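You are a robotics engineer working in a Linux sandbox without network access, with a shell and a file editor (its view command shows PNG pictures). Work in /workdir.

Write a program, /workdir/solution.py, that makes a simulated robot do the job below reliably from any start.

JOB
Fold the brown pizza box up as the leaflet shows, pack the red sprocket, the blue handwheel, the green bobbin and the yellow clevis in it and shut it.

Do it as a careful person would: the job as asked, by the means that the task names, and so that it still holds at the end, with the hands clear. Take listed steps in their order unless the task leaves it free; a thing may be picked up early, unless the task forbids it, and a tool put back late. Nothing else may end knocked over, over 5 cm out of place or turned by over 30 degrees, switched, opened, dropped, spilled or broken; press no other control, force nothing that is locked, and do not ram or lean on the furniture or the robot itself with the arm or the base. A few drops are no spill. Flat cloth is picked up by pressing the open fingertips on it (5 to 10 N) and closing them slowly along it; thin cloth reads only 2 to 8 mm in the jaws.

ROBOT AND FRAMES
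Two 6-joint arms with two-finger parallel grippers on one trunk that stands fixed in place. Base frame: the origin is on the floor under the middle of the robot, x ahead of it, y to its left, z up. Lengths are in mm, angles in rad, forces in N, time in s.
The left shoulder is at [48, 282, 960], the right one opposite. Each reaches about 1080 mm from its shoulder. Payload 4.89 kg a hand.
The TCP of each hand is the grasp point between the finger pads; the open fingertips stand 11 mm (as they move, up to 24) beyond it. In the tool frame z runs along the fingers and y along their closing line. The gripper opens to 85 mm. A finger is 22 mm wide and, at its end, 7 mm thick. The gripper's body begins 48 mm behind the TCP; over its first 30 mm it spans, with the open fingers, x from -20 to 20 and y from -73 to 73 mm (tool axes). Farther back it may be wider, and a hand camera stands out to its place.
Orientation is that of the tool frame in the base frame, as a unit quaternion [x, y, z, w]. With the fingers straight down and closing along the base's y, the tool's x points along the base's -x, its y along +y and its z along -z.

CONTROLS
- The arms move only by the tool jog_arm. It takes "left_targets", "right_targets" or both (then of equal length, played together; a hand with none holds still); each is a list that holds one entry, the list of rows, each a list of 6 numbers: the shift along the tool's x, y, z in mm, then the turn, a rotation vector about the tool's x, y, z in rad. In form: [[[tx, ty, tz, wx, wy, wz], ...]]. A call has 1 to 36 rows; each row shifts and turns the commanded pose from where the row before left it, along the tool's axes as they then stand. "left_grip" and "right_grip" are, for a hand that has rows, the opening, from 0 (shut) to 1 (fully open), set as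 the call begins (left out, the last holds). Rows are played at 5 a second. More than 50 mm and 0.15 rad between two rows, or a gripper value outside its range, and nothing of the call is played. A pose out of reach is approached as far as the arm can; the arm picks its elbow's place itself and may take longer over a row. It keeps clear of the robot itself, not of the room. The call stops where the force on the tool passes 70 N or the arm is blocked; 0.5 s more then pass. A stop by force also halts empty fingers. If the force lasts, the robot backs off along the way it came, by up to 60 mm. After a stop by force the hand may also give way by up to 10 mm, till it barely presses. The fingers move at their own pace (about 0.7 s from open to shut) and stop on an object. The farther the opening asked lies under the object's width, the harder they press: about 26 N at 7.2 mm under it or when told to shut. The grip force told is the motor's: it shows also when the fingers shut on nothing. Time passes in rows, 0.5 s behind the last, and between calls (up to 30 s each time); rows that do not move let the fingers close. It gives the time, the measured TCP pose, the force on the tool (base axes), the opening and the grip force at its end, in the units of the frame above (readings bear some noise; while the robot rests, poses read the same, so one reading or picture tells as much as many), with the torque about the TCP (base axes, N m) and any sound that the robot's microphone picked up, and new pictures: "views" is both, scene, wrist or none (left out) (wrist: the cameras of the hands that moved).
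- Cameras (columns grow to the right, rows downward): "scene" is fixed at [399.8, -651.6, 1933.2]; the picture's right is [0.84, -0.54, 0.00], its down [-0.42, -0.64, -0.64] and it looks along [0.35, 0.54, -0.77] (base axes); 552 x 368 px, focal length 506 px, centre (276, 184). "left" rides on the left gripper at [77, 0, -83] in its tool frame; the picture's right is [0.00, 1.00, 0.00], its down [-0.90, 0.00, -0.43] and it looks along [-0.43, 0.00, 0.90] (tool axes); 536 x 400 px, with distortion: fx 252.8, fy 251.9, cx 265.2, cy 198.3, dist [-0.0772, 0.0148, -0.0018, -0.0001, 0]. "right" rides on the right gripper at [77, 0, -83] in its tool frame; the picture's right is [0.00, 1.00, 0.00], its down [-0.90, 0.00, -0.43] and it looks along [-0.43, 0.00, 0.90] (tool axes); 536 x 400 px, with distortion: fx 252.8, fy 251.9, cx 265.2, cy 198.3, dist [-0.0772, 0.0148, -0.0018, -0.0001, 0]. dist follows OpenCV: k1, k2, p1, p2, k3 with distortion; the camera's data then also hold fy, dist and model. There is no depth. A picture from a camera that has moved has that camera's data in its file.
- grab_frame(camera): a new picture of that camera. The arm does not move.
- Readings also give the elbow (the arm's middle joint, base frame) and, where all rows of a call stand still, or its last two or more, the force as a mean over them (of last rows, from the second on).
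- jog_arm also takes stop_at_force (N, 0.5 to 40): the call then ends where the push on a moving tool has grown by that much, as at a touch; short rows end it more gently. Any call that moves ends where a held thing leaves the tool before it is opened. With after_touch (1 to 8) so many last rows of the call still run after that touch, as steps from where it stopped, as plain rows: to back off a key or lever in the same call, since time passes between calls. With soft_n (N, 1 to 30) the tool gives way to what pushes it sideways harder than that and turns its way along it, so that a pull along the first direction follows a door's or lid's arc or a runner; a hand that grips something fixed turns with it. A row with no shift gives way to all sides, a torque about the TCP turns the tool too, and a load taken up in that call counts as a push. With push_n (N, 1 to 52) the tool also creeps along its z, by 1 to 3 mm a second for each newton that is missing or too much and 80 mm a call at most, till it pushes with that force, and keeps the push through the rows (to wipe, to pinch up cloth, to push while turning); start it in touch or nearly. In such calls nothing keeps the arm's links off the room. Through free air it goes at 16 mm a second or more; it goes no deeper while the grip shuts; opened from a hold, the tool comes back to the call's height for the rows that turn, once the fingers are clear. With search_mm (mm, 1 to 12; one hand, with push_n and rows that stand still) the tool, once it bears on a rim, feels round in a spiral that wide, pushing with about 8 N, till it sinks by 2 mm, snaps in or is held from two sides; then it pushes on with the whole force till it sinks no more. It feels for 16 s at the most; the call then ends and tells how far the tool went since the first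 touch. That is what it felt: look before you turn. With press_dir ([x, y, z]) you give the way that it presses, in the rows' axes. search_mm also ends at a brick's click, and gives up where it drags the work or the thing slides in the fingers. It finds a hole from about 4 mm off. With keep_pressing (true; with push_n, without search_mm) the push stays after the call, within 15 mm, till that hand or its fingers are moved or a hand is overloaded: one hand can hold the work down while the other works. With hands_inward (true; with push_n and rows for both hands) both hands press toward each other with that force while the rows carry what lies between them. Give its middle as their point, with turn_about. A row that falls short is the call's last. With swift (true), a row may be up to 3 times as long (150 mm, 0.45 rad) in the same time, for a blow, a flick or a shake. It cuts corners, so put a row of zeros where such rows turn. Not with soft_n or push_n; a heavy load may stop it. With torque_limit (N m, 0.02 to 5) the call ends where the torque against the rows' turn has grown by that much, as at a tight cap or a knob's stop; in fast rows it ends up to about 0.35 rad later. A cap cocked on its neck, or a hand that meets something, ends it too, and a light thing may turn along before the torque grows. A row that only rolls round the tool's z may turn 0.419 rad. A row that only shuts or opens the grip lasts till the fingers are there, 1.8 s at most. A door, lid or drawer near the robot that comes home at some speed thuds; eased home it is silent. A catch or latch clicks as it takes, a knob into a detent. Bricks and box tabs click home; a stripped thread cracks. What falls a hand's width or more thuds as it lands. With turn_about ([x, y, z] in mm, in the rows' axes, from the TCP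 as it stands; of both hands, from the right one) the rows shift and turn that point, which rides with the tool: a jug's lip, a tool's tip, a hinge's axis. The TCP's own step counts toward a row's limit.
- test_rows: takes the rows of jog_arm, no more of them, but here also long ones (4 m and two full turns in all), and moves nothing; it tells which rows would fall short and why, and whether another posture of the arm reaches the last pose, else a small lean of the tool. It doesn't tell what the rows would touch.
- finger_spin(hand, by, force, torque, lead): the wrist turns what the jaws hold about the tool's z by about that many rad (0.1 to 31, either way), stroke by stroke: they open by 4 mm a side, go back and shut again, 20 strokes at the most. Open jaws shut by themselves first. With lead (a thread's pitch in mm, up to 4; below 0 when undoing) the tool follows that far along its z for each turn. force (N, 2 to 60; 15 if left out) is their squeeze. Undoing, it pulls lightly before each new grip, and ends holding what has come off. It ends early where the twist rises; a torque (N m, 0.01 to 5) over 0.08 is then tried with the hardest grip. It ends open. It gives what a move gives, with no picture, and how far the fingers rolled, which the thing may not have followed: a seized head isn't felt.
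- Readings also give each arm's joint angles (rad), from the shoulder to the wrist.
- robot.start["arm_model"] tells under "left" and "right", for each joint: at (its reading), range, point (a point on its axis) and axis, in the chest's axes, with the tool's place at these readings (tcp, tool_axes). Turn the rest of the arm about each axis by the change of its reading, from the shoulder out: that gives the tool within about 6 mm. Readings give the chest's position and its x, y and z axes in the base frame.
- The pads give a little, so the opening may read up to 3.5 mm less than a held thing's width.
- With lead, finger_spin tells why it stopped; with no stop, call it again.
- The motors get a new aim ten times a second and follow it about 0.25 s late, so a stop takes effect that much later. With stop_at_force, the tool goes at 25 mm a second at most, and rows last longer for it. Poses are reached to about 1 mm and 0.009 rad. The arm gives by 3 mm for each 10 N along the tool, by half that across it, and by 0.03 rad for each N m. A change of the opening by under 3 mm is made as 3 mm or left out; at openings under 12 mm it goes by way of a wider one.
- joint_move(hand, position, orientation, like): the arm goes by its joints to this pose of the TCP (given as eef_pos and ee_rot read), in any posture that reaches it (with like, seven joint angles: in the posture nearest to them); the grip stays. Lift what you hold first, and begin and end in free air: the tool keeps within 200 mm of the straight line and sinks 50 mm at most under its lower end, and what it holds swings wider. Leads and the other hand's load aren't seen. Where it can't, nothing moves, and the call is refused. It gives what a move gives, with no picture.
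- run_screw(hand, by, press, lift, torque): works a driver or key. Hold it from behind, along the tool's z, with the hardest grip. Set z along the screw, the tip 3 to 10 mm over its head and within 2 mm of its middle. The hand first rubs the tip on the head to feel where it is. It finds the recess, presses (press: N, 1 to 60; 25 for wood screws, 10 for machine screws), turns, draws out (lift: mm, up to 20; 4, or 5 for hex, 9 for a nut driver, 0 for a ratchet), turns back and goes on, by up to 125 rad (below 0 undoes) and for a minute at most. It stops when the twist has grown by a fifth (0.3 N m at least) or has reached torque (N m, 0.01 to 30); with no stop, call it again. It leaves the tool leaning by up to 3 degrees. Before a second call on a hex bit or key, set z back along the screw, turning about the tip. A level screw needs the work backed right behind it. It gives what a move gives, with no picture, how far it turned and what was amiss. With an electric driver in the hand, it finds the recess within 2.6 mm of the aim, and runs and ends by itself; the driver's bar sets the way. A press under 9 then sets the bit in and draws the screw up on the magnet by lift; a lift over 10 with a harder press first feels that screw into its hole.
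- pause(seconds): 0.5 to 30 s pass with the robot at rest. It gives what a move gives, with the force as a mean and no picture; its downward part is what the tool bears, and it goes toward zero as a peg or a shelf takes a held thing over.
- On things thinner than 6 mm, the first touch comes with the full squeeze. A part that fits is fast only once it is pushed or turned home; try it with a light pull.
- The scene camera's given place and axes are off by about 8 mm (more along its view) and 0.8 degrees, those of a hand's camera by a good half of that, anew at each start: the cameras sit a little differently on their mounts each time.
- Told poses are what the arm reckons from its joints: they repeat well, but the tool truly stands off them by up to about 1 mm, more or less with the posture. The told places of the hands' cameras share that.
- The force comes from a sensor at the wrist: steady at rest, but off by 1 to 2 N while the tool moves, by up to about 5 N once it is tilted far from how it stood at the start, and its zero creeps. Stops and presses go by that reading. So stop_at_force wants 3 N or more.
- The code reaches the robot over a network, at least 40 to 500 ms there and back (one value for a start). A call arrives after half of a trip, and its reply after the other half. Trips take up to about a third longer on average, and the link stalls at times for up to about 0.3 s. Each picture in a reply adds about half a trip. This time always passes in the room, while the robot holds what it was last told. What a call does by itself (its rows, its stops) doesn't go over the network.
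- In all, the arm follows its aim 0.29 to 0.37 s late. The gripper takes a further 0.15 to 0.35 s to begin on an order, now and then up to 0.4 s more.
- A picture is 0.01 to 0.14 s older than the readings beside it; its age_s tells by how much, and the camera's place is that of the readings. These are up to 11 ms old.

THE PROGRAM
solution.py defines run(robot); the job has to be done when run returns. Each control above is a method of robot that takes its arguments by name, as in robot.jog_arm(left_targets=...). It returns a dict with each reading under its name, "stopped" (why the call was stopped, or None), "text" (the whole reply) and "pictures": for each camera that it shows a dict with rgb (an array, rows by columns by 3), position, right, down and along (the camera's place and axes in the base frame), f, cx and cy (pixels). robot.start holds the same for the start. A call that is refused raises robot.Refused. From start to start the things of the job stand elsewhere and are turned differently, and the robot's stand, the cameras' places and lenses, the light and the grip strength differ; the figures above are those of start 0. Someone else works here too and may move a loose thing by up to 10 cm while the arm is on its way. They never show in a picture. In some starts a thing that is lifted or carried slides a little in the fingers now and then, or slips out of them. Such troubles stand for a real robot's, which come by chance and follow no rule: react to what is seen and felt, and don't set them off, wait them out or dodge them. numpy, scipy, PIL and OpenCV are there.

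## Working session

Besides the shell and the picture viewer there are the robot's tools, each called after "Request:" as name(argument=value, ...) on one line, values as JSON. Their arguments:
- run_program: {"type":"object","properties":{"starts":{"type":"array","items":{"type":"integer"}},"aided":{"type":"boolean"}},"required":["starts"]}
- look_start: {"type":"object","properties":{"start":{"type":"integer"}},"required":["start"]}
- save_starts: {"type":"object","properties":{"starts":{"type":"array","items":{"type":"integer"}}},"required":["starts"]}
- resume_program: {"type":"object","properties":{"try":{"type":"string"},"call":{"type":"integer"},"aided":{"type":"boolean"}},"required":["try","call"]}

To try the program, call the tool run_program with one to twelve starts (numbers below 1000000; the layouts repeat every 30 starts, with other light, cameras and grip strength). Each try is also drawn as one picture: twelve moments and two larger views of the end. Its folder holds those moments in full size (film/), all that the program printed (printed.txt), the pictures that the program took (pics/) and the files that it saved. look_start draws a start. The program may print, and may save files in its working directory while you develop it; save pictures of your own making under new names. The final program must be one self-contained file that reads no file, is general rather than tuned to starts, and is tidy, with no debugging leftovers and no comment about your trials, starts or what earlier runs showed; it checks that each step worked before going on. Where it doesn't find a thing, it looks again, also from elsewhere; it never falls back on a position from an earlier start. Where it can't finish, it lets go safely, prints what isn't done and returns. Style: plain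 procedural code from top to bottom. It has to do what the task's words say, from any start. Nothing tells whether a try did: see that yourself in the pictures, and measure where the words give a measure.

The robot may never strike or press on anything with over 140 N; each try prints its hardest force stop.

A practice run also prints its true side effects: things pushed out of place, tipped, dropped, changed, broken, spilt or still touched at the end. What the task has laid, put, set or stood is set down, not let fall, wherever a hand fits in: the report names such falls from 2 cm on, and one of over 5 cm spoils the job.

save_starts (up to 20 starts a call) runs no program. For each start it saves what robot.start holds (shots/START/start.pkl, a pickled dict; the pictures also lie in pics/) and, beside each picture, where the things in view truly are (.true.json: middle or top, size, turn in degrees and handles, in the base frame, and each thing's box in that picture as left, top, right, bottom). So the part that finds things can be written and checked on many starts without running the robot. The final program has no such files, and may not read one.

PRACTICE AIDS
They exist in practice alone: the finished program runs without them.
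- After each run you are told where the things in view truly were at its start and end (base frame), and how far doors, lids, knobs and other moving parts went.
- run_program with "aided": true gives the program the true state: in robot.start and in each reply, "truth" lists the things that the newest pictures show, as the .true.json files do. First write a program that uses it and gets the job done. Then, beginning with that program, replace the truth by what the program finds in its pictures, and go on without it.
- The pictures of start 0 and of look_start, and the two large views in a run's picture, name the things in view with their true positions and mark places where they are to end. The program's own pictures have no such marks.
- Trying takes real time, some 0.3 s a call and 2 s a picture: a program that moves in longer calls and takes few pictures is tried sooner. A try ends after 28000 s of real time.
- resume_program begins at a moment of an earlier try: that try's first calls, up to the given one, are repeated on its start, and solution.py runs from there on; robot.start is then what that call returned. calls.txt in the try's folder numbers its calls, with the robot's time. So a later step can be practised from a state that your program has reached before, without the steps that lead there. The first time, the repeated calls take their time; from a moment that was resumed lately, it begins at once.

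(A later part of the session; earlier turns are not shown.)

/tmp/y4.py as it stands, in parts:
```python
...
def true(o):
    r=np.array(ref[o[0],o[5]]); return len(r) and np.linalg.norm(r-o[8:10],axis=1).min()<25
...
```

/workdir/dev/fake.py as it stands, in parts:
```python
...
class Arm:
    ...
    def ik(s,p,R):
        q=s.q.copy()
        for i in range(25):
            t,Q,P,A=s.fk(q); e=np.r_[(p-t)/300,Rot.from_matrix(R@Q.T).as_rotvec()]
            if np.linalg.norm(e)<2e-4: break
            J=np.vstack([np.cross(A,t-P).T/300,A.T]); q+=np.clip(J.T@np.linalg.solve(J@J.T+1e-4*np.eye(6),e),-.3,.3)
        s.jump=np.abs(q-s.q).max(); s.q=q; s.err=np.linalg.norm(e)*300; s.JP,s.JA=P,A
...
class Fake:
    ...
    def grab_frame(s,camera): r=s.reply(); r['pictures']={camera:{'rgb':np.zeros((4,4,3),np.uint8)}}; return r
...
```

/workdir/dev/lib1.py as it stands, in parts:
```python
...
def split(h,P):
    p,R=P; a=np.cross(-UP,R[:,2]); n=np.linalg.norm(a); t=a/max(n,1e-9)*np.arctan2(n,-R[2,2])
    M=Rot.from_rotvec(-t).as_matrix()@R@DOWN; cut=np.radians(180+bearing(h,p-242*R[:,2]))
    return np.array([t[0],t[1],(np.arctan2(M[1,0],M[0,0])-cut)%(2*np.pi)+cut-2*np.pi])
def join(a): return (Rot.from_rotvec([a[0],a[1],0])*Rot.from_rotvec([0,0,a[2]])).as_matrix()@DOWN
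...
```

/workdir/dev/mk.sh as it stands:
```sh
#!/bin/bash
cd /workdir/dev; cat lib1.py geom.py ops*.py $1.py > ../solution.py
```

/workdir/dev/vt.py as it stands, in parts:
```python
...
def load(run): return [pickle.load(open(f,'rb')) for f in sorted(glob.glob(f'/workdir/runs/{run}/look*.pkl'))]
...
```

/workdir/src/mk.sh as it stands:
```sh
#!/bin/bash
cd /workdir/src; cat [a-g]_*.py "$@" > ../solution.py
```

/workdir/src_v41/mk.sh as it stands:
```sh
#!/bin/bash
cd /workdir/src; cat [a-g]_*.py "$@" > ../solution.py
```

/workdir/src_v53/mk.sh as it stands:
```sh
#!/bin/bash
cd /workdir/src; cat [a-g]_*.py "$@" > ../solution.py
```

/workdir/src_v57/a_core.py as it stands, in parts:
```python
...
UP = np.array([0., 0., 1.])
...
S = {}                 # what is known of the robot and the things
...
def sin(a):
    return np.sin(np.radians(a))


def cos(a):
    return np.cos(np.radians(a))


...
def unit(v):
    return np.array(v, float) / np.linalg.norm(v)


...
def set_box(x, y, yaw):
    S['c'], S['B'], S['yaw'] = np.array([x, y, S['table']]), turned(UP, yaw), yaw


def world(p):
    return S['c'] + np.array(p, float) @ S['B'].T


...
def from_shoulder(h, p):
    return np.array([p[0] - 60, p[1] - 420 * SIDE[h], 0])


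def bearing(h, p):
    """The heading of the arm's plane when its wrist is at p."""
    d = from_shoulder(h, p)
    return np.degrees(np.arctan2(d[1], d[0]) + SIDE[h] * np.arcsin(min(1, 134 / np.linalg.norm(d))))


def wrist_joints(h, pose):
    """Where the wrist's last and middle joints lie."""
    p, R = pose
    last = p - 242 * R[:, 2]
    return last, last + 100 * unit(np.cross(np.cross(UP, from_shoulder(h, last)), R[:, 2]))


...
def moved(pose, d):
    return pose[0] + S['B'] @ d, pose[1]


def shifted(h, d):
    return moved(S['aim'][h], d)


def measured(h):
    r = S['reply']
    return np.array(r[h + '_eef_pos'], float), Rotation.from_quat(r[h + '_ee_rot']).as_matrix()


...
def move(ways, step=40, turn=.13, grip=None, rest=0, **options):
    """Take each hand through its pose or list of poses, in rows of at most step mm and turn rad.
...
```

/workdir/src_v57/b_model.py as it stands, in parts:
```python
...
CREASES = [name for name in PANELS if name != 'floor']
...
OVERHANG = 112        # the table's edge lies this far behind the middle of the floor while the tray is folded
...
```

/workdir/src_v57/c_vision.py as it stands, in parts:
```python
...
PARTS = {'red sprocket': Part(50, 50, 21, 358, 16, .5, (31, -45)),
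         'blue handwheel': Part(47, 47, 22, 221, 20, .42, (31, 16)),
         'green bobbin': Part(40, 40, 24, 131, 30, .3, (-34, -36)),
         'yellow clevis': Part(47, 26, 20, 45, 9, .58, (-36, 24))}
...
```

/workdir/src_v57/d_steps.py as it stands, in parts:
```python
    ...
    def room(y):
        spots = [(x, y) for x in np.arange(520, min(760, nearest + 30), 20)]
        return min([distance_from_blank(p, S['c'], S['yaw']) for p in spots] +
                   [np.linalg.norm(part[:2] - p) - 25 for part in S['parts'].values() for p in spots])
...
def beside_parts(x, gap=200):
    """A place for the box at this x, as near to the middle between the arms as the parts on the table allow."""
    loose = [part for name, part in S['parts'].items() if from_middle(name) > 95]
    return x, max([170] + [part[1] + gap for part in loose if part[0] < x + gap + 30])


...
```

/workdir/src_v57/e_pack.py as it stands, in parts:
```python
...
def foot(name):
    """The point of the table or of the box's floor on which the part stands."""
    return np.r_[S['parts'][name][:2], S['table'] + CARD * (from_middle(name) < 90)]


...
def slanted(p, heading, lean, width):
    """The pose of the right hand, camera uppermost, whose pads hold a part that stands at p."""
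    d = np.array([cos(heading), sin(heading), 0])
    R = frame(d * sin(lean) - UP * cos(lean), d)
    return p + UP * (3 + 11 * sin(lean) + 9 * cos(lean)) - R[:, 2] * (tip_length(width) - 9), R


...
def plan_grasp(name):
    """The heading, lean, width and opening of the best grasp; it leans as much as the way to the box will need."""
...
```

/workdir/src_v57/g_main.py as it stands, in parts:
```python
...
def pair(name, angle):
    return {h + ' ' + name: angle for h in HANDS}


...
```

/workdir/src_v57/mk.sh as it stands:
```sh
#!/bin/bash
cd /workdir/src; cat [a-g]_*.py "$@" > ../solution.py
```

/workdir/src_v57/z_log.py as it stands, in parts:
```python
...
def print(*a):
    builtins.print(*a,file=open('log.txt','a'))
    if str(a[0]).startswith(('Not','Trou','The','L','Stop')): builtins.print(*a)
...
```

```bash
cd /workdir; cat dev/fake.py | head -70; cat runs/057_start1284/pics/314_right.json; echo; ls runs/056_start804/pics | tail -60 | tr '\n' ' '; grep -n "sprocket\|parts" runs/056_start804/log.txt | head -20; cat dev/res.py; cat src/y_dev.py
```

```text
"""Offline kinematic checker: python fake.py edge y0 [file]  -> joint limits, reach, hand-hand clearance per calling function."""
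import sys, pickle, inspect, numpy as np
from scipy.spatial.transform import Rotation as Rot
START=pickle.load(open('/workdir/shots/0/start.pkl','rb')); CH=np.array([0,0,960.])
IDX=[0,1,3,4,5,6]
class Arm:
    def __init__(s,h):
        m=START['arm_model'][h]; s.q0=np.array(m['at'])[IDX]; s.q=s.q0.copy(); s.P=np.array(m['point'])[IDX]+CH; s.A=np.array(m['axis'])[IDX]
        s.A/=np.linalg.norm(s.A,axis=1)[:,None]; s.rng=np.array(m['range'])[IDX]; s.t=np.array(m['tcp'])+CH; s.R0=np.array(m['tool_axes']).T
    def fk(s,q):
        R=np.eye(3); t=np.zeros(3); P=[]; A=[]
        for p,a,d in zip(s.P,s.A,q-s.q0):
            P.append(R@p+t); A.append(R@a); Q=Rot.from_rotvec(a*d).as_matrix(); t=R@(p-Q@p)+t; R=R@Q
        return R@s.t+t,R@s.R0,np.array(P),np.array(A)
    def ik(s,p,R):
        q=s.q.copy()
        for i in range(25):
            t,Q,P,A=s.fk(q); e=np.r_[(p-t)/300,Rot.from_matrix(R@Q.T).as_rotvec()]
            if np.linalg.norm(e)<2e-4: break
            J=np.vstack([np.cross(A,t-P).T/300,A.T]); q+=np.clip(J.T@np.linalg.solve(J@J.T+1e-4*np.eye(6),e),-.3,.3)
        s.jump=np.abs(q-s.q).max(); s.q=q; s.err=np.linalg.norm(e)*300; s.JP,s.JA=P,A
    def spheres(s,p,R,w):
        P,A=s.JP,s.JA; C=[]
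        def cap(a,b,r):
            for u in np.linspace(0,1,int(np.linalg.norm(b-a)/(r*.6))+2): C.append(np.r_[a+(b-a)*u,r])
        cap(P[1],P[2]-A[1]*((P[2]-P[1])@A[1]),62); cap(P[2],P[3],46); d=(P[4]-P[3])/np.linalg.norm(P[4]-P[3]); cap(P[3]-20*d,P[4],44)
        W=p-242*R[:,2]; d=(W-P[4])/np.linalg.norm(W-P[4]); cap(P[4]-20*d,W,42); cap(W-20*R[:,2],p-115*R[:,2],42)
        H=hand(w); return np.vstack([C,np.c_[p+H[:,:3]@R.T,H[:,3]]])
def hand(w):
    H=[]; t=24-13*(w/85)**2.7
    def cap(a,b,r):
        a,b=np.array(a,float),np.array(b,float)
        for u in np.linspace(0,1,int(np.linalg.norm(b-a)/(r*.8))+2): H.append(np.r_[a+(b-a)*u,r])
    k=np.array([56+12*w/85,-58-8*w/85])
    for g in (1,-1):
        for x in (-7,0,7):
            cap([x,g*(w/2+3.7),t-3.7],[x,g*(w/2+4),t-35],3.9); cap([x*.8,g*(w/2+8),t-22],[x*.8,g*(w/2+12),t-40],5)
            cap([x*.9,g*(w/2+16),t-43],[x*.9,g*k[0],k[1]],7)
        for x in (-13,13): cap([x,g*(w/2+10),t-44],[x,g*13,-72],6.5)
        cap([0,g*k[0],k[1]],[0,g*32,-82],9)
    cap([0,-15,-78],[0,15,-78],24); cap([0,0,-105],[0,0,-112],38)
    cap([40,0,-108],[85,0,-95],7); cap([84,-6,-94],[84,6,-94],19); cap([-45,-6,-92],[-45,6,-108],18)
    return np.array(H)
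class Fake:
    class Refused(Exception): pass
    def __init__(s,edge,y0,yaw=90):
        s.edge=edge; s.box=[edge+117,y0,741]; s.yaw=yaw; s.arm={h:Arm(h) for h in ('left','right')}; s.w={h:85. for h in s.arm}; s.pose={}; s.log={}; s.n=0
        for h,g in (('left',1),('right',-1)):
            t=np.array([520,g*400,994.]); a=s.arm[h]
            for u in np.linspace(0,1,8): a.ik(a.t+(t-a.t)*u,a.R0)
            s.pose[h]=(t,np.diag([-1.,1,-1]))
        s.start=s.reply()
    def reply(s,stopped=None):
        r={'stopped':stopped,'text':'','truth':[{'name':'brown pizza box','centre':s.box,'yaw':s.yaw,'tilt':0}]+[{'name':n,'centre':np.array([s.edge+x,y,750]),'yaw':65} for n,x,y in (('red sprocket',350,-289),('blue handwheel',60,-170),('green bobbin',200,-400),('yellow clevis',330,-100))],'time_s':s.n*.2}
        for h,(p,R) in s.pose.items():
            r[h+'_eef_pos']=p.copy(); r[h+'_ee_rot']=Rot.from_matrix(R).as_quat(); r[h+'_force']=np.zeros(3); r[h+'_wrist_torque']=np.zeros(3); r[h+'_grip_width']=s.w[h]; r[h+'_finger_force']=0; r[h+'_joint angles']=np.insert(s.arm[h].q,2,0)
        return r
    def grab_frame(s,camera): r=s.reply(); r['pictures']={camera:{'rgb':np.zeros((4,4,3),np.uint8)}}; return r
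    def pause(s,seconds): s.n+=seconds*5; return s.reply()
    def jog_arm(s,**k):
        st=[f for f in inspect.stack(0)]; i=[f.function for f in st].index('run'); tag=(st[i].lineno,st[i-1].function,st[i].frame.f_lasti)
        L=s.log.setdefault(tag,{'gap':999,'left':[9,0,0,0,999],'right':[9,0,0,0,999]})
        rows={h:k[h+'_targets'][0] for h in s.arm if h+'_targets' in k}
        for h in rows:
            if h+'_grip' in k: s.w[h]=85*k[h+'_grip']
        for i in range(len(next(iter(rows.values())))):
            s.n+=1
            for h,r in rows.items():
                v=np.array(r[i]); p,R=s.pose[h]; assert np.linalg.norm(v[:3])<=50 and np.linalg.norm(v[3:])<=.15
                q=p+R@v[:3]; Q=R@Rot.from_rotvec(v[3:]).as_matrix()

287_left.json 287_left.png 288_right.json 288_right.png 299_left.json 299_left.png 300_right.json 300_right.png 309_left.json 309_left.png 310_right.json 310_right.png 326_left.json 326_left.png 327_right.json 327_right.png 343_left.json 343_left.png 344_right.json 344_right.png 360_left.json 360_left.png 361_right.json 361_right.png 365_right.json 365_right.png 376_left.json 376_left.png 377_right.json 377_right.png 381_right.json 381_right.png 392_left.json 392_left.png 393_right.json 393_right.png 397_right.json 397_right.png 407_left.json 407_left.png 408_right.json 408_right.png 412_right.json 412_right.png 423_left.json 423_left.png 424_right.json 424_right.png 439_left.json 439_left.png 440_right.json 440_right.png 450_left.json 450_left.png 451_right.json 451_right.png 459_left.json 459_left.png 460_right.json 460_right.png 1:    parts r 0.74 [ 867 -240] b 0.90 [ 773 -146] g 0.98 [ 665 -189] y 0.92 [ 839 -117]
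3:    parts r 0.74 [ 867 -240] b 0.90 [ 773 -146] g 0.98 [ 665 -189] y 0.92 [ 839 -117]
5:    parts 
7:    parts 
32:    parts r 0.90 [ 873 -242]
33:28  897s packing the red sprocket q0.98 [743.  170.3  92.1]
34:    parts r 0.83 [783 204] b 0.72 [ 775 -148] y 0.75 [ 841 -117]
35:    parts b 0.87 [ 775 -147]
37:    parts r 0.83 [782 204] b 0.83 [727 204] y 0.74 [ 841 -117]
38:    parts g 0.93 [ 667 -189]
40:    parts r 0.84 [782 203] b 0.85 [727 204] g 0.92 [782 140] y 0.75 [ 841 -117]
41:    parts y 0.91 [ 841 -120]
43:    parts r 0.83 [782 203] b 0.84 [727 205] g 0.93 [783 140] y 0.93 [721 137]
"""python dev/res.py RUN LOOK 'body' : build a solution that restores the state of that look and runs body"""
import sys,pickle,json,subprocess,glob
run,k,body=sys.argv[1],int(sys.argv[2]),sys.argv[3]
d=pickle.load(open(f'/workdir/runs/{run}/look{k:02d}.pkl','rb')); E=json.load(open('/workdir/src/edges.json')); edge=E[str(int(run.split('start')[1])%30)]+5
line=[l for l in open((glob.glob(f'/workdir/runs/{run}/log.txt')+[f'/workdir/runs/{run}/printed.txt'])[0]) if l.startswith('%2d '%k)][0]; print(line.strip()[:150])
box=[float(v) for v in line.split('[')[1].split(']')[0].split()]
t=float(line.split()[1][:-1]); calls=[l.split() for l in open(f'/workdir/runs/{run}/calls.txt')]
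print('call',[c[0] for c in calls if c[3]=='grab_frame' and t-1<float(c[1])<t+2.2])
parts={n:[*t['centre'][:2],t['yaw']*(n[0]=='y')] for n,t in d['truth'].items() if n.split()[0] in('red','blue','green','yellow')}
src=f"def run(robot):\n    restore(robot,{edge},{box},{ {n:round(float(v),1) for n,v in d['after'].items()} },{[round(float(v),3) for v in d['mount'].values()]},{float(d['table'])})\n    S['parts']={{n:np.array(v) for n,v in {parts}.items()}}\n    try:\n"+''.join('        '+l+'\n' for l in body.split('\n'))+"    except Trouble as t: print('Not done',t)\n"
open('/tmp/r.py','w').write(src); subprocess.run(['/workdir/src/mk.sh','z_log.py','y_dev.py','/tmp/r.py'])
# ---- dev: tracing
import inspect
def trace(*fns,cams=('scene',),hands=HANDS):
    plain=globals()['move']; last={}
    def traced(ways,*a,**k):
        st=inspect.stack(0); mine=[f for f in st if f.function in fns]
        try: return plain(ways,*a,**k)
        finally:
            if mine and st[1].function!='travel':
                out='L%d '%mine[0].lineno
                for h in hands:
                    out+='%s %s F%s w%.0f '%(h[0],np.round(in_box(fingertip(h,(0,0,tip_length(opening(h)))))).astype(int),np.round(np.array(S['reply'][h+'_force'])@S['B']).astype(int),opening(h))
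                seen={}
                for c in cams: seen.update({t['name'].replace('brown pizza box ',''):t for t in S['robot'].grab_frame(camera=c).get('truth') or []})
                new={short(TN[n]):round(t['now']) for n,t in seen.items() if n in TN}
                if 'brown pizza box' in seen: b=seen['brown pizza box']; new['box']=[round(v) for v in (*in_box(b['centre']),b['yaw'])]
                print(out,{n:v for n,v in new.items() if last.get(n)!=v},S['reply'].get('heard') or ''); last.update(new)
    globals()['move']=traced
def tell(name):
    t=D['truth'][name]; print('L',name,np.round(in_box(t['centre'])).astype(int),'tilt',t['tilt'],S['c'][:2].round(),round(S['yaw']))
def drop(letter,xy):
    name=[n for n in PARTS if n[0]==letter][0]
    park('left'); taken,lean,width=pick(name); release=plan_release(name,lean,width)
    q=world([*xy,78]); hd=bearing('right',q)-25; over=slanted(q,hd,least_lean(q,hd,width,lean-5),width)
    move({'right':[moved(taken,75*UP),over]},25); move({'right':moved(over,[3,0,0])},20,grip={'right':85}); wait(1); S['fallen']=name
    look({}); tell(name)
    if not packed(name): attempt('packing the '+name,lambda:pack(name),{},lambda:packed(name),6)
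    for _ in range(2):
        tell(name)
        if S['fallen'] == name: attempt('setting the %s down' % name, lambda: pack(name), {}, lambda: True)
    tell(name)cat: runs/057_start1284/pics/314_right.json: No such file or directory
```

View /workdir/runs/057_start1284/pics/314_right.png

```text
The path /workdir/runs/057_start1284/pics/314_right.png does not exist. Please provide a valid path.
```

View /workdir/runs/057_start1284/pics/323_right.png

```text
The path /workdir/runs/057_start1284/pics/323_right.png does not exist. Please provide a valid path.
```

```bash
cd /workdir; ls runs/057_start1284/pics | tail -30 | tr '\n' ' '; cat > /tmp/k1.py <<'E'
import pickle,numpy as np,sys
sys.path.insert(0,'/workdir/dev')
np.set_printoptions(precision=0,suppress=True,linewidth=200)
import fake as old
for run,k in (('057_start1284',26),('056_start804',27)):
    d=pickle.load(open(f'/workdir/runs/{run}/look{k}.pkl','rb')); p=d['pics'][0]; print(run,d['tag'],len(d['pics']))
    ax=np.array([p['right'],p['down'],p['along']]); T=np.array([[0,1,0],[-.9,0,-.43],[-.43,0,.9]]); T/=np.linalg.norm(T,axis=1)[:,None]
    R=ax.T@T; pos=np.array(p['position'])-R@[77,0,-83]; print(pos,R[:,2].round(2).tolist(),'lean',np.degrees(np.arccos(-R[2,2])),'heading',np.degrees(np.arctan2(R[1,0],R[0,0])))
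    a=old.Arm('right')
    from scipy.spatial.transform import Rotation as Rot
    rv=Rot.from_matrix(a.R0.T@R).as_rotvec()
    for u in np.linspace(0,1,20): a.ik(a.t+(pos-[0,0,55]-a.t)*u,a.R0@Rot.from_rotvec(rv*u).as_matrix())
    print(a.JP,a.err)
    import cv2; cv2.imwrite(f'/tmp/h_{k}.png',p['rgb'][...,::-1])
E
python3 /tmp/k1.py; python3 - <<'E'
import json,glob
for f in glob.glob('/workdir/shots/24/pics/*.true.json'):
    d=json.load(open(f))
    for t in (d if isinstance(d,list) else d.get('things',d)):
        if 'pizza' not in t['name']: print(f[-22:],t['name'],t.get('centre'),t.get('size'))
E
```

```text
405_right.json 405_right.png 409_right.json 409_right.png 419_left.json 419_left.png 420_right.json 420_right.png 424_right.json 424_right.png 435_left.json 435_left.png 436_right.json 436_right.png 451_left.json 451_left.png 452_right.json 452_right.png 462_left.json 462_left.png 463_right.json 463_right.png 474_left.json 474_left.png 475_right.json 475_right.png 482_left.json 482_left.png 483_right.json 483_right.png 057_start1284 packing the red sprocket 1
[ 860. -240.  822.] [0.32, -0.16, -0.93] lean 20.900355501602657 heading -26.906685137921635
[[  60. -420.  960.]
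 [  44. -283.  960.]
 [ 401. -373. 1209.]
 [ 704. -338.  963.]
 [ 689. -211.  963.]
 [ 815. -217.  899.]] 0.0012454196335028385
056_start804 packing the red sprocket 1
[ 862. -238.  823.] [0.32, -0.16, -0.93] lean 20.955676028358656 heading -26.82563702250604
[[  60. -420.  960.]
 [  44. -283.  960.]
 [ 401. -373. 1209.]
 [ 705. -336.  964.]
 [ 690. -210.  964.]
 [ 816. -215.  901.]] 0.0012530098788141961
cs/000_scene.true.json red sprocket [872.0, -241.0, 750.0] [50.0, 50.0, 21.0]
cs/000_scene.true.json blue handwheel [775.0, -147.0, 751.0] [47.0, 47.0, 22.0]
cs/000_scene.true.json green bobbin [668.0, -189.0, 752.0] [40.0, 38.0, 24.0]
cs/000_scene.true.json yellow clevis [841.0, -120.0, 750.0] [47.0, 26.0, 20.0]
cs/000_right.true.json red sprocket [872.0, -241.0, 750.0] [50.0, 50.0, 21.0]
cs/000_right.true.json blue handwheel [775.0, -147.0, 751.0] [47.0, 47.0, 22.0]
cs/000_right.true.json green bobbin [668.0, -189.0, 752.0] [40.0, 38.0, 24.0]
cs/000_right.true.json yellow clevis [841.0, -120.0, 750.0] [47.0, 26.0, 20.0]
ics/000_left.true.json red sprocket [872.0, -241.0, 750.0] [50.0, 50.0, 21.0]
ics/000_left.true.json blue handwheel [775.0, -147.0, 751.0] [47.0, 47.0, 22.0]
ics/000_left.true.json green bobbin [668.0, -189.0, 752.0] [40.0, 38.0, 24.0]
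ics/000_left.true.json yellow clevis [841.0, -120.0, 750.0] [47.0, 26.0, 20.0]
```

```bash
cd /workdir; python3 - <<'E'
import cv2,numpy as np,glob
r='runs/057_start1284/pics/'
fs=[r+'000_scene.png',r+'000_right.png',r+'004_right.png','/tmp/h_26.png']
im=[cv2.resize(cv2.imread(f),(804,600)) for f in fs]
cv2.imwrite('/tmp/m.png',np.vstack([np.hstack(im[:2]),np.hstack(im[2:])]))
E
cat runs/057_start1284/pics/000_right.json; cat runs/057_start1284/pics/004_right.json; cat runs/057_start1284/pics/000_scene.json
```

```text
{"position": [591.6, -302.0, 1103.7], "right": [0.0002, 1.0, 0.0003], "down": [0.9035, -0.0003, 0.4287], "along": [0.4287, 0.0001, -0.9035], "f": 252.8, "cx": 265.2, "cy": 198.3, "fy": 251.9, "dist": [-0.0772, 0.0148, -0.0018, -0.0001, 0], "model": "radial", "age_s": 0.037}{"position": [594.7, -169.8, 1159.7], "right": [0.0009, 1.0, 0.0017], "down": [0.816, -0.0017, 0.5781], "along": [0.5781, 0.0008, -0.816], "f": 252.8, "cx": 265.2, "cy": 198.3, "fy": 251.9, "dist": [-0.0772, 0.0148, -0.0018, -0.0001, 0], "model": "radial", "age_s": 0.046}{"position": [418.5, 849.5, 1585.1], "right": [-0.7802, -0.6256, 0.0], "down": [-0.4497, 0.5608, -0.6952], "along": [0.4349, -0.5423, -0.7189], "f": 443.9, "cx": 276.0, "cy": 184.0, "age_s": 0.021}
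```

View /tmp/m.png

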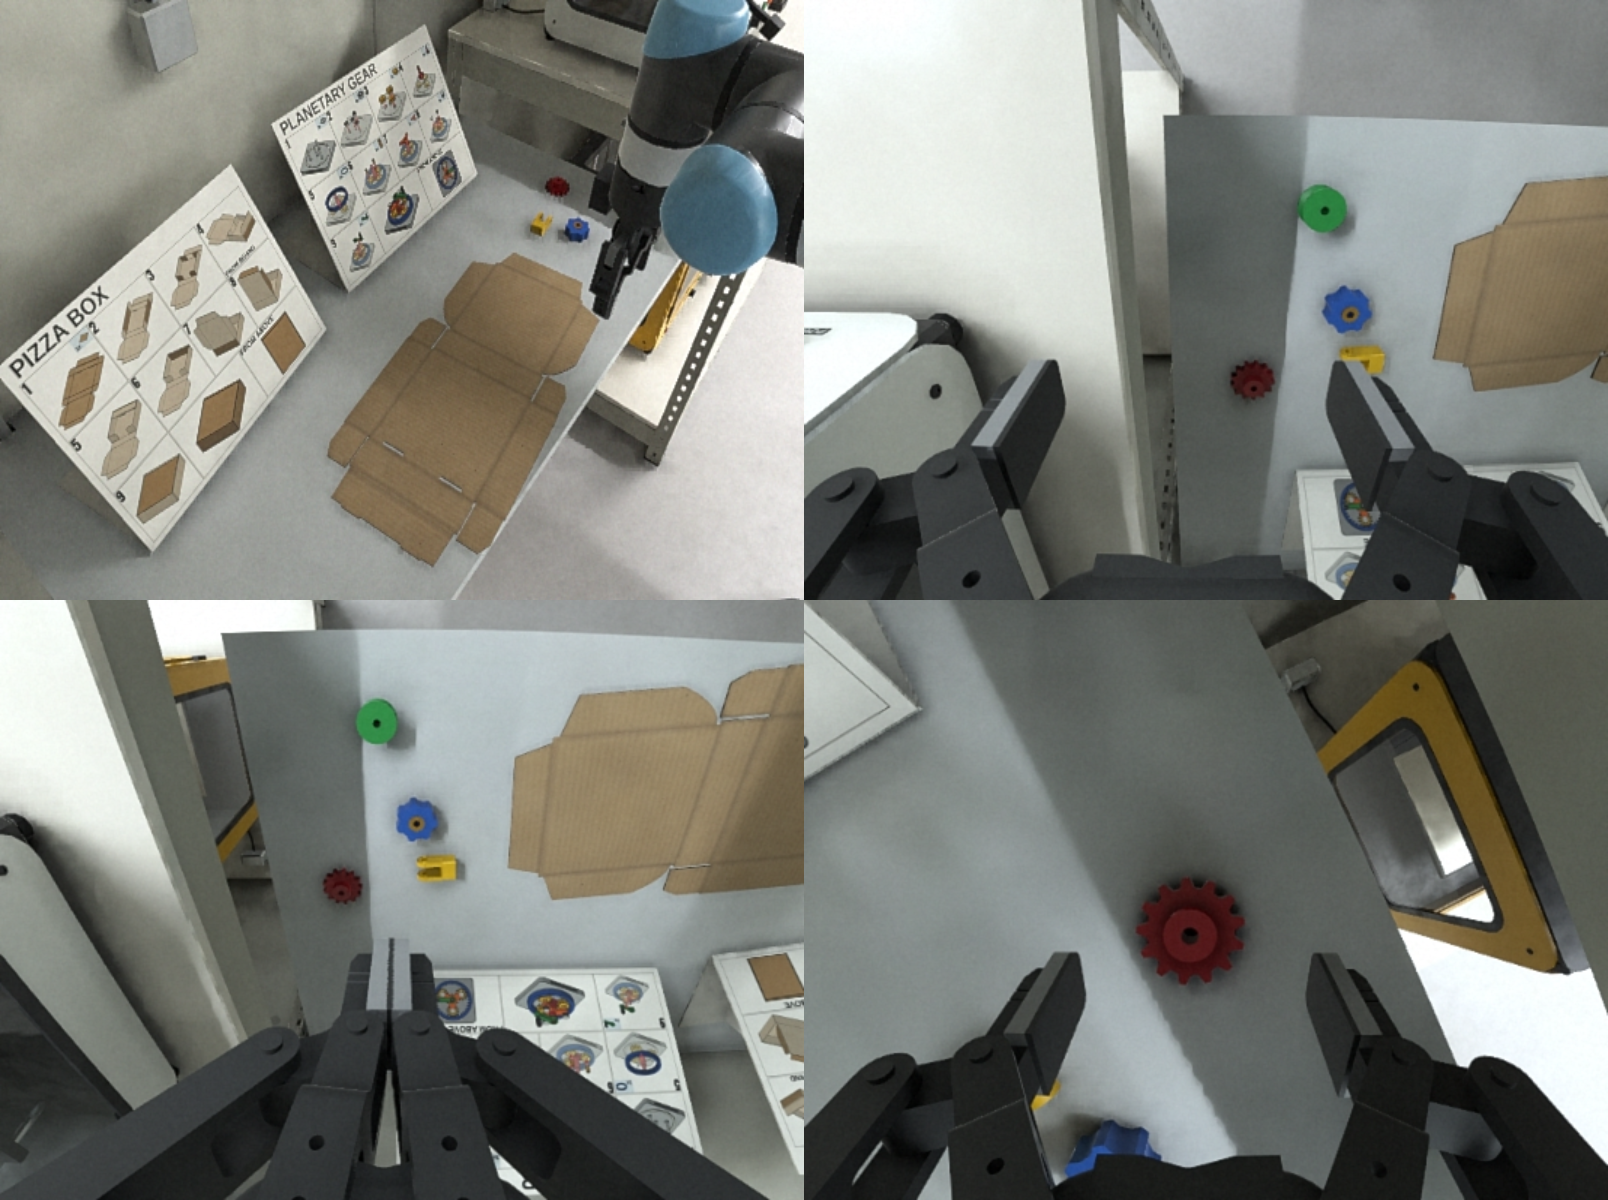

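```bash
cd /workdir; cat > /tmp/k2.py <<'E'
import cv2,numpy as np,json,sys
def proj(c,P):
    A=np.array([c['right'],c['down'],c['along']]); X=(P-c['position'])@A.T
    return cv2.projectPoints(X,np.zeros(3),np.zeros(3),np.array([[c['f'],0,c['cx']-.5],[0,c.get('fy',c['f']),c['cy']-.5],[0,0,1]]),np.array(c.get('dist',[0.]*5),float))[0][:,0]
E=json.load(open('src/ends.json')); ED=json.load(open('src/edges.json'))
for run in ('057_start1284','056_start804','057_start1135','057_start1166','057_start1361','057_start1389','057_start1320','057_start1062'):
    n=int(run.split('start')[1])%30; r=f'runs/{run}/pics/'
    V=[(json.load(open(r+f+'.json')),cv2.GaussianBlur(cv2.imread(r+f+'.png',0).astype(np.float32),(0,0),.7)) for f in ('000_right','004_right')]
    out=[]
    for z in range(860,960,2):
        for y in range(E[n]-60,E[n]+10):
            P=np.c_[np.linspace(ED[str(n)]-60,ED[str(n)]+100,30),[y]*30,[z]*30].astype(float); s=[]
            for c,im in V:
                p=np.float32(proj(c,P))[None]
                s.append(np.median(cv2.remap(im,p-np.float32([1.5,0]),None,1)-cv2.remap(im,p+np.float32([1.5,0]),None,1)))
            out.append((min(s),sum(s),y,z))
    out.sort(key=lambda o:-(o[0]*2+o[1])); print(run,n,'end',E[n],[(round(o[0]),o[2],o[3]) for o in out[:4]])
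E
python3 /tmp/k2.py
```

```text
057_start1284 24 end -334 [(83, -354, 906), (72, -354, 908), (71, -355, 904), (69, -353, 908)]Traceback (most recent call last):
  File "/tmp/k2.py", line 8, in <module>
    V=[(json.load(open(r+f+'.json')),cv2.GaussianBlur(cv2.imread(r+f+'.png',0).astype(np.float32),(0,0),.7)) for f in ('000_right','004_right')]
                  ~~~~^^^^^^^^^^^^^
FileNotFoundError: [Errno 2] No such file or directory: 'runs/056_start804/pics/004_right.json'
```

```bash
cd /workdir; sed -i "s#for f in ('000_right','004_right')#for f in sorted(g[-14:-5] for g in __import__('glob').glob(r+'*right.json'))[:2]#" /tmp/k2.py; python3 /tmp/k2.py
```

```text
057_start1284 24 end -334 [(83, -354, 906), (72, -354, 908), (71, -355, 904), (69, -353, 908)]
056_start804 24 end -334 [(47, -344, 906), (46, -347, 902), (46, -350, 898), (46, -341, 910)]
057_start1135 25 end -334 [(44, -352, 890), (44, -351, 892), (43, -348, 896), (43, -355, 886)]
057_start1166 26 end -334 [(40, -352, 896), (40, -350, 898), (40, -355, 892), (39, -353, 894)]
057_start1361 11 end -334 [(45, -346, 902), (44, -343, 906), (42, -344, 904), (42, -349, 898)]
057_start1389 9 end -334 [(30, -350, 896), (30, -351, 894), (24, -349, 898), (28, -350, 898)]
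057_start1320 0 end -434 [(29, -450, 886), (28, -450, 888), (25, -449, 888), (23, -451, 886)]
057_start1062 12 end -484 [(0, -523, 864), (0, -500, 894), (0, -520, 868), (0, -491, 906)]
```

```bash
cd /workdir; cat > /tmp/body.txt <<'E'
name='red sprocket'; S['parts']={name:np.array([872.,-242,0])}; S['rightmost']=-240
heading,lean,width=-26.9,21,50
def say(t):
    r=S['reply']; print('L',t,np.round(r['right_eef_pos'],1),'mid',wrist_joints('right',measured('right'))[1].round(),'elbow',np.round(r['right_elbow']),'F',np.round(r['right_force']),np.round(r['right_joint angles'],3).tolist())
def probe(x,y,heading,lean,top=45):
    pose=slanted(np.array([x,y,S['table']]),heading,lean,width)
    move({'right':moved(pose,70*UP)},15,rest=1)
    for z in range(top,-1,-3):
        try: move({'right':moved(pose,z*UP)},15,rest=2)
        except Trouble as t:
            say('blocked at %d %s'%(z,str(t)[:90])); S['robot'].grab_frame(camera='scene'); break
    else: say('free')
    move({'right':shifted('right',60*UP)},15,rest=1)
probe(872,-242,heading,lean,24)
probe(872,-262,heading,lean)
probe(872,-282,heading,lean)
probe(872,-282,heading,lean+9)
probe(872,-282,heading,9)
probe(872,-222,heading,lean+9)
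probe(772,-272,heading,lean)
E
python3 dev/res.py 057_start1284 25 "$(cat /tmp/body.txt)"
```

```text
25  824s folding the flap q0.97 [743.4 171.2  92. ] flap 69
call ['309', '310']
```

```bash
cd /workdir; sed -i "s/try: move({'right':moved(pose,z\*UP)},15,rest=2)/try:\n            if move({'right':moved(pose,z*UP)},15,rest=2,stop_at_force=8): say('touch at %d'%z); break/" /tmp/body.txt; python3 dev/res.py 057_start1284 25 "$(cat /tmp/body.txt)"; tail -32 solution.py
```

```text
25  824s folding the flap q0.97 [743.4 171.2  92. ] flap 69
call ['309', '310']
    look({}); tell(name)
    if not packed(name): attempt('packing the '+name,lambda:pack(name),{},lambda:packed(name),6)
    for _ in range(2):
        tell(name)
        if S['fallen'] == name: attempt('setting the %s down' % name, lambda: pack(name), {}, lambda: True)
    tell(name)
def run(robot):
    restore(robot,589,[743.4, 171.2, 92.0],{'front': 89.3, 'top': 92.0, 'inner': 87.0, 'back': 31.9, 'lid': -1.6, 'flap': 68.7, 'left side': 89.5, 'left front ear': 90.0, 'left back ear': 85.5, 'left wing': 70.0, 'right side': 89.5, 'right front ear': 90.0, 'right back ear': 86.2, 'right wing': 69.2},[4.955, -0.766, 1.38, 0.086, -0.057, -0.295, 2.15, 0.597, 0.158, -0.077, 0.22, 0.115],739.50023999856)
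    S['parts']={n:np.array(v) for n,v in {}.items()}
    try:
        name='red sprocket'; S['parts']={name:np.array([872.,-242,0])}; S['rightmost']=-240
        heading,lean,width=-26.9,21,50
        def say(t):
            r=S['reply']; print('L',t,np.round(r['right_eef_pos'],1),'mid',wrist_joints('right',measured('right'))[1].round(),'elbow',np.round(r['right_elbow']),'F',np.round(r['right_force']),np.round(r['right_joint angles'],3).tolist())
        def probe(x,y,heading,lean,top=45):
            pose=slanted(np.array([x,y,S['table']]),heading,lean,width)
            move({'right':moved(pose,70*UP)},15,rest=1)
            for z in range(top,-1,-3):
                try:
                    if move({'right':moved(pose,z*UP)},15,rest=2,stop_at_force=8): say('touch at %d'%z); break
                except Trouble as t:
                    say('blocked at %d %s'%(z,str(t)[:90])); S['robot'].grab_frame(camera='scene'); break
            else: say('free')
            move({'right':shifted('right',60*UP)},15,rest=1)
        probe(872,-242,heading,lean,24)
        probe(872,-262,heading,lean)
        probe(872,-282,heading,lean)
        probe(872,-282,heading,lean+9)
        probe(872,-282,heading,9)
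        probe(872,-222,heading,lean+9)
        probe(772,-272,heading,lean)
    except Trouble as t: print('Not done',t)
```

Request:
resume_program(try="057_start1284", call=314)

```text
start 1284: the program ran to its end; ended at 920 s after 58 calls; force stops 0; side effects: none; picture: runs/058_start1284/film.png
truly, at the start (base frame, mm): brown pizza box middle [736.0, 334.0, 741.0], turned -174.0 degrees; red sprocket middle [872.0, -241.0, 750.0], turned 135.0 degrees; brown pizza box inside top [736.0, 332.0, 743.0], turned -174.0 degrees; blue handwheel middle [775.0, -147.0, 751.0], turned 122.0 degrees; green bobbin middle [668.0, -189.0, 752.0], turned -151.0 degrees; yellow clevis middle [841.0, -120.0, 750.0], turned -86.0 degrees; brown pizza box right side middle [621.0, 322.0, 741.0], turned to 0.0 degrees (shut 90.0, open 0.0); brown pizza box right back ear middle [634.0, 202.0, 741.0], turned to 0.0 degrees (shut 90.0, open 0.0); brown pizza box right front ear middle [608.0, 443.0, 741.0], turned to -0.0 degrees (shut 90.0, open 0.0); brown pizza box back wall middle [749.0, 214.0, 741.0], turned to -0.0 degrees (shut 90.0, open 0.0); brown pizza box right lid wing middle [656.0, 84.0, 741.0], turned to 0.0 degrees (shut 90.0, open 0.0); brown pizza box front wall middle [723.0, 455.0, 741.0], turned to -0.0 degrees (shut 90.0, open 0.0); brown pizza box lid middle [761.0, 98.0, 741.0], turned to 0.0 degrees (shut 90.0, open 0.0); brown pizza box lid flap middle [773.0, -13.0, 741.0], turned to 0.0 degrees (shut 90.0, open 0.0); brown pizza box wall top middle [720.0, 482.0, 741.0], turned to -0.0 degrees (shut 90.0, open 0.0); brown pizza box inner wall middle [717.0, 510.0, 741.0], turned to 0.0 degrees (shut 90.0, open 0.0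)
truly, at the end (base frame, mm): brown pizza box middle [745.0, 171.0, 741.0], turned 92.0 degrees; red sprocket middle [872.0, -241.0, 750.0], turned 135.0 degrees; brown pizza box inside top [743.0, 171.0, 743.0], turned 92.0 degrees; blue handwheel middle [775.0, -147.0, 751.0], turned 122.0 degrees; green bobbin middle [668.0, -189.0, 752.0], turned -151.0 degrees; yellow clevis middle [841.0, -120.0, 750.0], turned -86.0 degrees; brown pizza box right lid wing middle [530.0, 257.0, 831.0], turned to 68.5 degrees (shut 90.0, open 0.0); brown pizza box right side middle [741.0, 263.0, 766.0], turned to 89.2 degrees (shut 90.0, open 0.0); brown pizza box right back ear middle [646.0, 232.0, 766.0], turned to 83.8 degrees (shut 90.0, open 0.0); brown pizza box left side middle [748.0, 79.0, 766.0], turned to 89.2 degrees (shut 90.0, open 0.0); brown pizza box right front ear middle [836.0, 237.0, 766.0], turned to 89.6 degrees (shut 90.0, open 0.0); gear leaflet middle [1127.0, 40.0, 873.0], turned -90.0 degrees; brown pizza box lid middle [528.0, 163.0, 814.0], turned to -0.9 degrees (shut 90.0, open 0.0); brown pizza box wall top middle [838.0, 175.0, 791.0], turned to 90.4 degrees (shut 90.0, open 0.0); box leaflet middle [1067.0, 558.0, 873.0], turned -81.0 degrees; brown pizza box back wall middle [627.0, 167.0, 754.0], turned to 31.6 degrees (shut 90.0, open 0.0)
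truly, parts that move: brown pizza box right side turns from 90 (shut) to 0 (open) degrees: 0 at the start, 0 to 140.5 on the way, 89.2 at the end; brown pizza box right back ear turns from 90 (shut) to 0 (open) degrees: 0 at the start, -12.5 to 141.3 on the way, 83.8 at the end; brown pizza box right front ear turns from 90 (shut) to 0 (open) degrees: -0 at the start, -12.5 to 144.3 on the way, 89.6 at the end; brown pizza box back wall turns from 90 (shut) to 0 (open) degrees: -0 at the start, -3.5 to 86 on the way, 31.6 at the end; brown pizza box right lid wing turns from 90 (shut) to 0 (open) degrees: 0 at the start, 0 to 117.7 on the way, 68.5 at the end; brown pizza box front wall turns from 90 (shut) to 0 (open) degrees: -0 at the start, -0 to 92 on the way, 89.4 at the end; brown pizza box lid turns from 90 (shut) to 0 (open) degrees: 0 at the start, -9.5 to 8.6 on the way, -0.9 at the end; brown pizza box lid flap turns from 90 (shut) to 0 (open) degrees: 0 at the start, 0 to 117.3 on the way, 68.3 at the end
L blocked at 0 stopped in row 3 (right hand): the arm was blocked (forearm on something outside); the com [ 873.1 -237.5  792.1] mid [ 700. -226.  988.] elbow [ 397. -373. 1214.] F [-0.  1. -1.] [0.119, 0.929, 0.0, 1.267, 2.524, 1.773, -2.583]
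L blocked at 0 stopped in row 3 (right hand): the arm was blocked (forearm on something outside); the com [ 873.5 -260.2  795.2] mid [ 700. -247.  990.] elbow [ 395. -384. 1220.] F [-0.  1. -0.] [0.087, 0.913, 0.0, 1.293, 2.543, 1.759, -2.613]
L blocked at 3 stopped in row 3 (right hand): the arm was blocked (forearm on something outside); the com [ 873.4 -279.7  796. ] mid [ 699. -263.  990.] elbow [ 393. -392. 1223.] F [-0.  1. -1.] [0.061, 0.904, 0.0, 1.314, 2.559, 1.756, -2.637]
L blocked at 33 stopped in row 3 (right hand): the arm was blocked (forearm on something outside); the com [ 870.2 -279.7  825.3] mid [ 670. -249.  992.] elbow [ 380. -385. 1237.] F [-1.  1. -1.] [0.087, 0.86, 0.0, 1.403, 2.738, 1.84, -2.646]
Not done stopped in row 4 (right hand): the arm was blocked; the commanded pose is now the measured one
```

```bash
cd /workdir; cat > /tmp/k3.py <<'E'
import json,glob,numpy as np,sys
np.set_printoptions(precision=0,suppress=True,linewidth=200)
g={}; exec(''.join(open(f).read() for f in sorted(glob.glob('/workdir/src/[a-g]_*.py'))),g); S=g['S']; globals().update({k:v for k,v in g.items() if not k.startswith('__')})
ED=json.load(open('/workdir/src/edges.json')); EN=json.load(open('/workdir/src/ends.json'))
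rng=np.random.default_rng(0); res=[]
for n in range(30):
    T={}
    for f in glob.glob(f'/workdir/shots/{n}/pics/*.true.json'):
        d=json.load(open(f))
        for t in (d if isinstance(d,list) else d.get('things',d)): T[t['name']]=t
    P0={k:np.array([*T[k]['centre'][:2],T[k]['yaw']*(k[0]=='y')]) for k in PARTS}
    S.update(table=740.,edge=ED[str(n)]+5,parts=dict(P0),rightmost=min(p[1] for p in P0.values()),fold={**dict.fromkeys(CREASES,0.),'front':89,'top':92,'inner':87,'back':32,'flap':69,**pair('side',89),**pair('wing',69),**pair('front ear',90),**pair('back ear',85)})
    set_box(0,0,0); c=beside_parts(max(S['edge']+OVERHANG,745)); set_box(*c,91)
    for k in PARTS:
        for j in range(int(sys.argv[1])):
            a=rng.uniform(0,360); p=P0[k]+(np.array([cos(a),sin(a),0])*rng.uniform(40,100) if j else 0)
            if p[1]<EN[n]+30 or p[0]<S['edge']+25 or p[0]>S['edge']+400 or any(np.linalg.norm(p[:2]-q[:2])<55 for o,q in S['parts'].items() if o!=k): continue
            S['parts'][k]=p
            try: heading,lean,width,wide=plan_grasp(k)
            except Trouble: print(n,k,j,p,'out of reach'); continue
            pose=slanted(foot(k),heading,lean,width); mid=wrist_joints('right',pose)[1]; end=mid+177*unit(np.cross(from_shoulder('right',mid),UP))
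            cam=pose[0]+pose[1]@[84,0,-92]; B=EN[n]-16
            fa=max(mid[2]-966,end[1]-B); ca=max(cam[2]-22-905,cam[1]-22-B)
            res.append((j>0,fa,ca,lean,room(pose,wide,k),heading-bearing('right',p),width>PARTS[k].short))
            if min(fa,ca)<(8 if j==0 else 3) or (j==0 and lean>40): print(n,k,j,p,'bench',B,'off %.0f lean %d w %d/%d'%(heading-bearing('right',p),lean,width,wide),'forearm %.0f cam %.0f room %.0f'%(fa,ca,room(pose,wide,k)))
        S['parts'][k]=np.r_[world([*PARTS[k].spot,0])[:2],0]
R=np.array(res,float)
for m in (0,1):
    r=R[R[:,0]==m]; print(m,len(r),'fore',np.sort(r[:,1])[:5],'cam',np.sort(r[:,2])[:5],'lean',np.percentile(r[:,3],[50,90,100]),'room',np.sort(r[:,4])[:5],'off',np.percentile(r[:,5],[0,10,50]),'long',r[:,6].sum())
E
time python3 /tmp/k3.py 5
```

```text
0 red sprocket 3 [1032. -329.    0.] bench -450 off -20 lean 24 w 50/74 forearm -14 cam 86 room 69
0 red sprocket 4 [ 958. -361.    0.] bench -450 off -15 lean 24 w 50/74 forearm -15 cam 55 room 86
1 red sprocket 0 [ 987. -257.    0.] bench -400 off -30 lean 21 w 50/74 forearm -1 cam 102 room 31
2 red sprocket 0 [ 897. -191.    0.] bench -350 off -30 lean 21 w 50/74 forearm -1 cam 121 room 39
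2 red sprocket 1 [ 964. -211.    0.] bench -350 off -30 lean 21 w 50/74 forearm -1 cam 100 room 48
5 red sprocket 2 [ 625. -187.    0.] bench -350 off -30 lean 21 w 50/74 forearm 2 cam 127 room 46
5 yellow clevis 0 [ 984.   13. -122.] bench -350 off -30 lean 42 w 47/71 forearm 205 cam 343 room 34
6 red sprocket 2 [ 959. -360.    0.] bench -450 off -30 lean 21 w 50/74 forearm -1 cam 44 room 74
7 red sprocket 0 [ 685. -353.    0.] bench -500 off -30 lean 21 w 50/74 forearm 7 cam 101 room 91
7 red sprocket 1 [ 698. -421.    0.] bench -500 off -15 lean 21 w 50/74 forearm -5 cam 38 room 136
7 red sprocket 4 [ 706. -438.    0.] bench -500 off -15 lean 21 w 50/74 forearm -5 cam 20 room 146
9 red sprocket 0 [ 697. -174.    0.] bench -350 off -30 lean 21 w 50/74 forearm 6 cam 140 room 43
9 red sprocket 2 [ 669. -229.    0.] bench -350 off -30 lean 21 w 50/74 forearm 2 cam 82 room 21
10 red sprocket 0 [ 877. -410.    0.] bench -500 off -30 lean 21 w 50/74 forearm -0 cam 42 room 67
10 red sprocket 1 [ 818. -445.    0.] bench -500 off -20 lean 21 w 50/74 forearm -4 cam 11 room 44
10 red sprocket 2 [ 875. -366.    0.] bench -500 off -30 lean 21 w 50/74 forearm -0 cam 88 room 58
10 red sprocket 3 [ 951. -402.    0.] bench -500 off -30 lean 21 w 50/74 forearm -1 cam 51 room 47
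12 red sprocket 1 [ 869. -366.    0.] bench -500 off -15 lean 21 w 50/74 forearm -6 cam 97 room 23
12 red sprocket 4 [ 913. -400.    0.] bench -500 off -15 lean 21 w 50/74 forearm -6 cam 62 room 44
14 red sprocket 2 [ 844. -307.    0.] bench -450 off -30 lean 21 w 50/74 forearm -0 cam 100 room 44
14 red sprocket 3 [ 826. -309.    0.] bench -450 off -30 lean 21 w 50/74 forearm 0 cam 98 room 44
15 red sprocket 4 [ 672. -229.    0.] bench -350 off -15 lean 21 w 50/74 forearm -5 cam 93 room 98
17 red sprocket 4 [1002. -480.    0.] bench -550 off -15 lean 24 w 50/74 forearm -16 cam 32 room 57
19 red sprocket 0 [ 965. -243.    0.] bench -400 off -30 lean 21 w 50/74 forearm 3 cam 116 room 16
19 red sprocket 3 [ 916. -246.    0.] bench -400 off -30 lean 21 w 50/74 forearm -1 cam 113 room 34
20 red sprocket 3 [ 698. -310.    0.] bench -450 off -30 lean 21 w 50/74 forearm 1 cam 96 room 85
23 yellow clevis 3 [1078. -108.   32.] out of reach
24 red sprocket 0 [ 872. -241.    0.] bench -350 off -30 lean 21 w 50/74 forearm -0 cam 68 room 35
24 red sprocket 1 [ 926. -290.    0.] bench -350 off -15 lean 21 w 50/74 forearm -6 cam 27 room 84
24 red sprocket 4 [ 877. -295.    0.] bench -350 off -15 lean 21 w 50/74 forearm -6 cam 22 room 68
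27 red sprocket 1 [ 743. -180.    0.] bench -350 off -30 lean 21 w 50/74 forearm 2 cam 133 room 37
28 red sprocket 0 [ 711. -174.    0.] bench -350 off -30 lean 21 w 50/74 forearm 6 cam 140 room 44
28 red sprocket 4 [ 753. -198.    0.] bench -350 off -30 lean 21 w 50/74 forearm 1 cam 114 room 33
29 red sprocket 0 [ 661. -295.    0.] bench -450 off -30 lean 21 w 50/74 forearm 3 cam 112 room 74
0 117 fore [-1. -1. -0. -0.  3.] cam [14. 18. 23. 24. 34.] lean [ 9. 24. 42.] room [7. 8. 8. 8. 9.] off [-120.  -67.  -30.] long 10.0
1 378 fore [-16. -15. -14.  -6.  -6.] cam [ 5.  6.  7. 11. 11.] lean [ 9. 24. 45.] room [-1.  5.  6.  6.  6.] off [-120.  -70.  -30.] long 42.0
real	0m38.816s
user	0m38.172s
sys	0m0.193s
```

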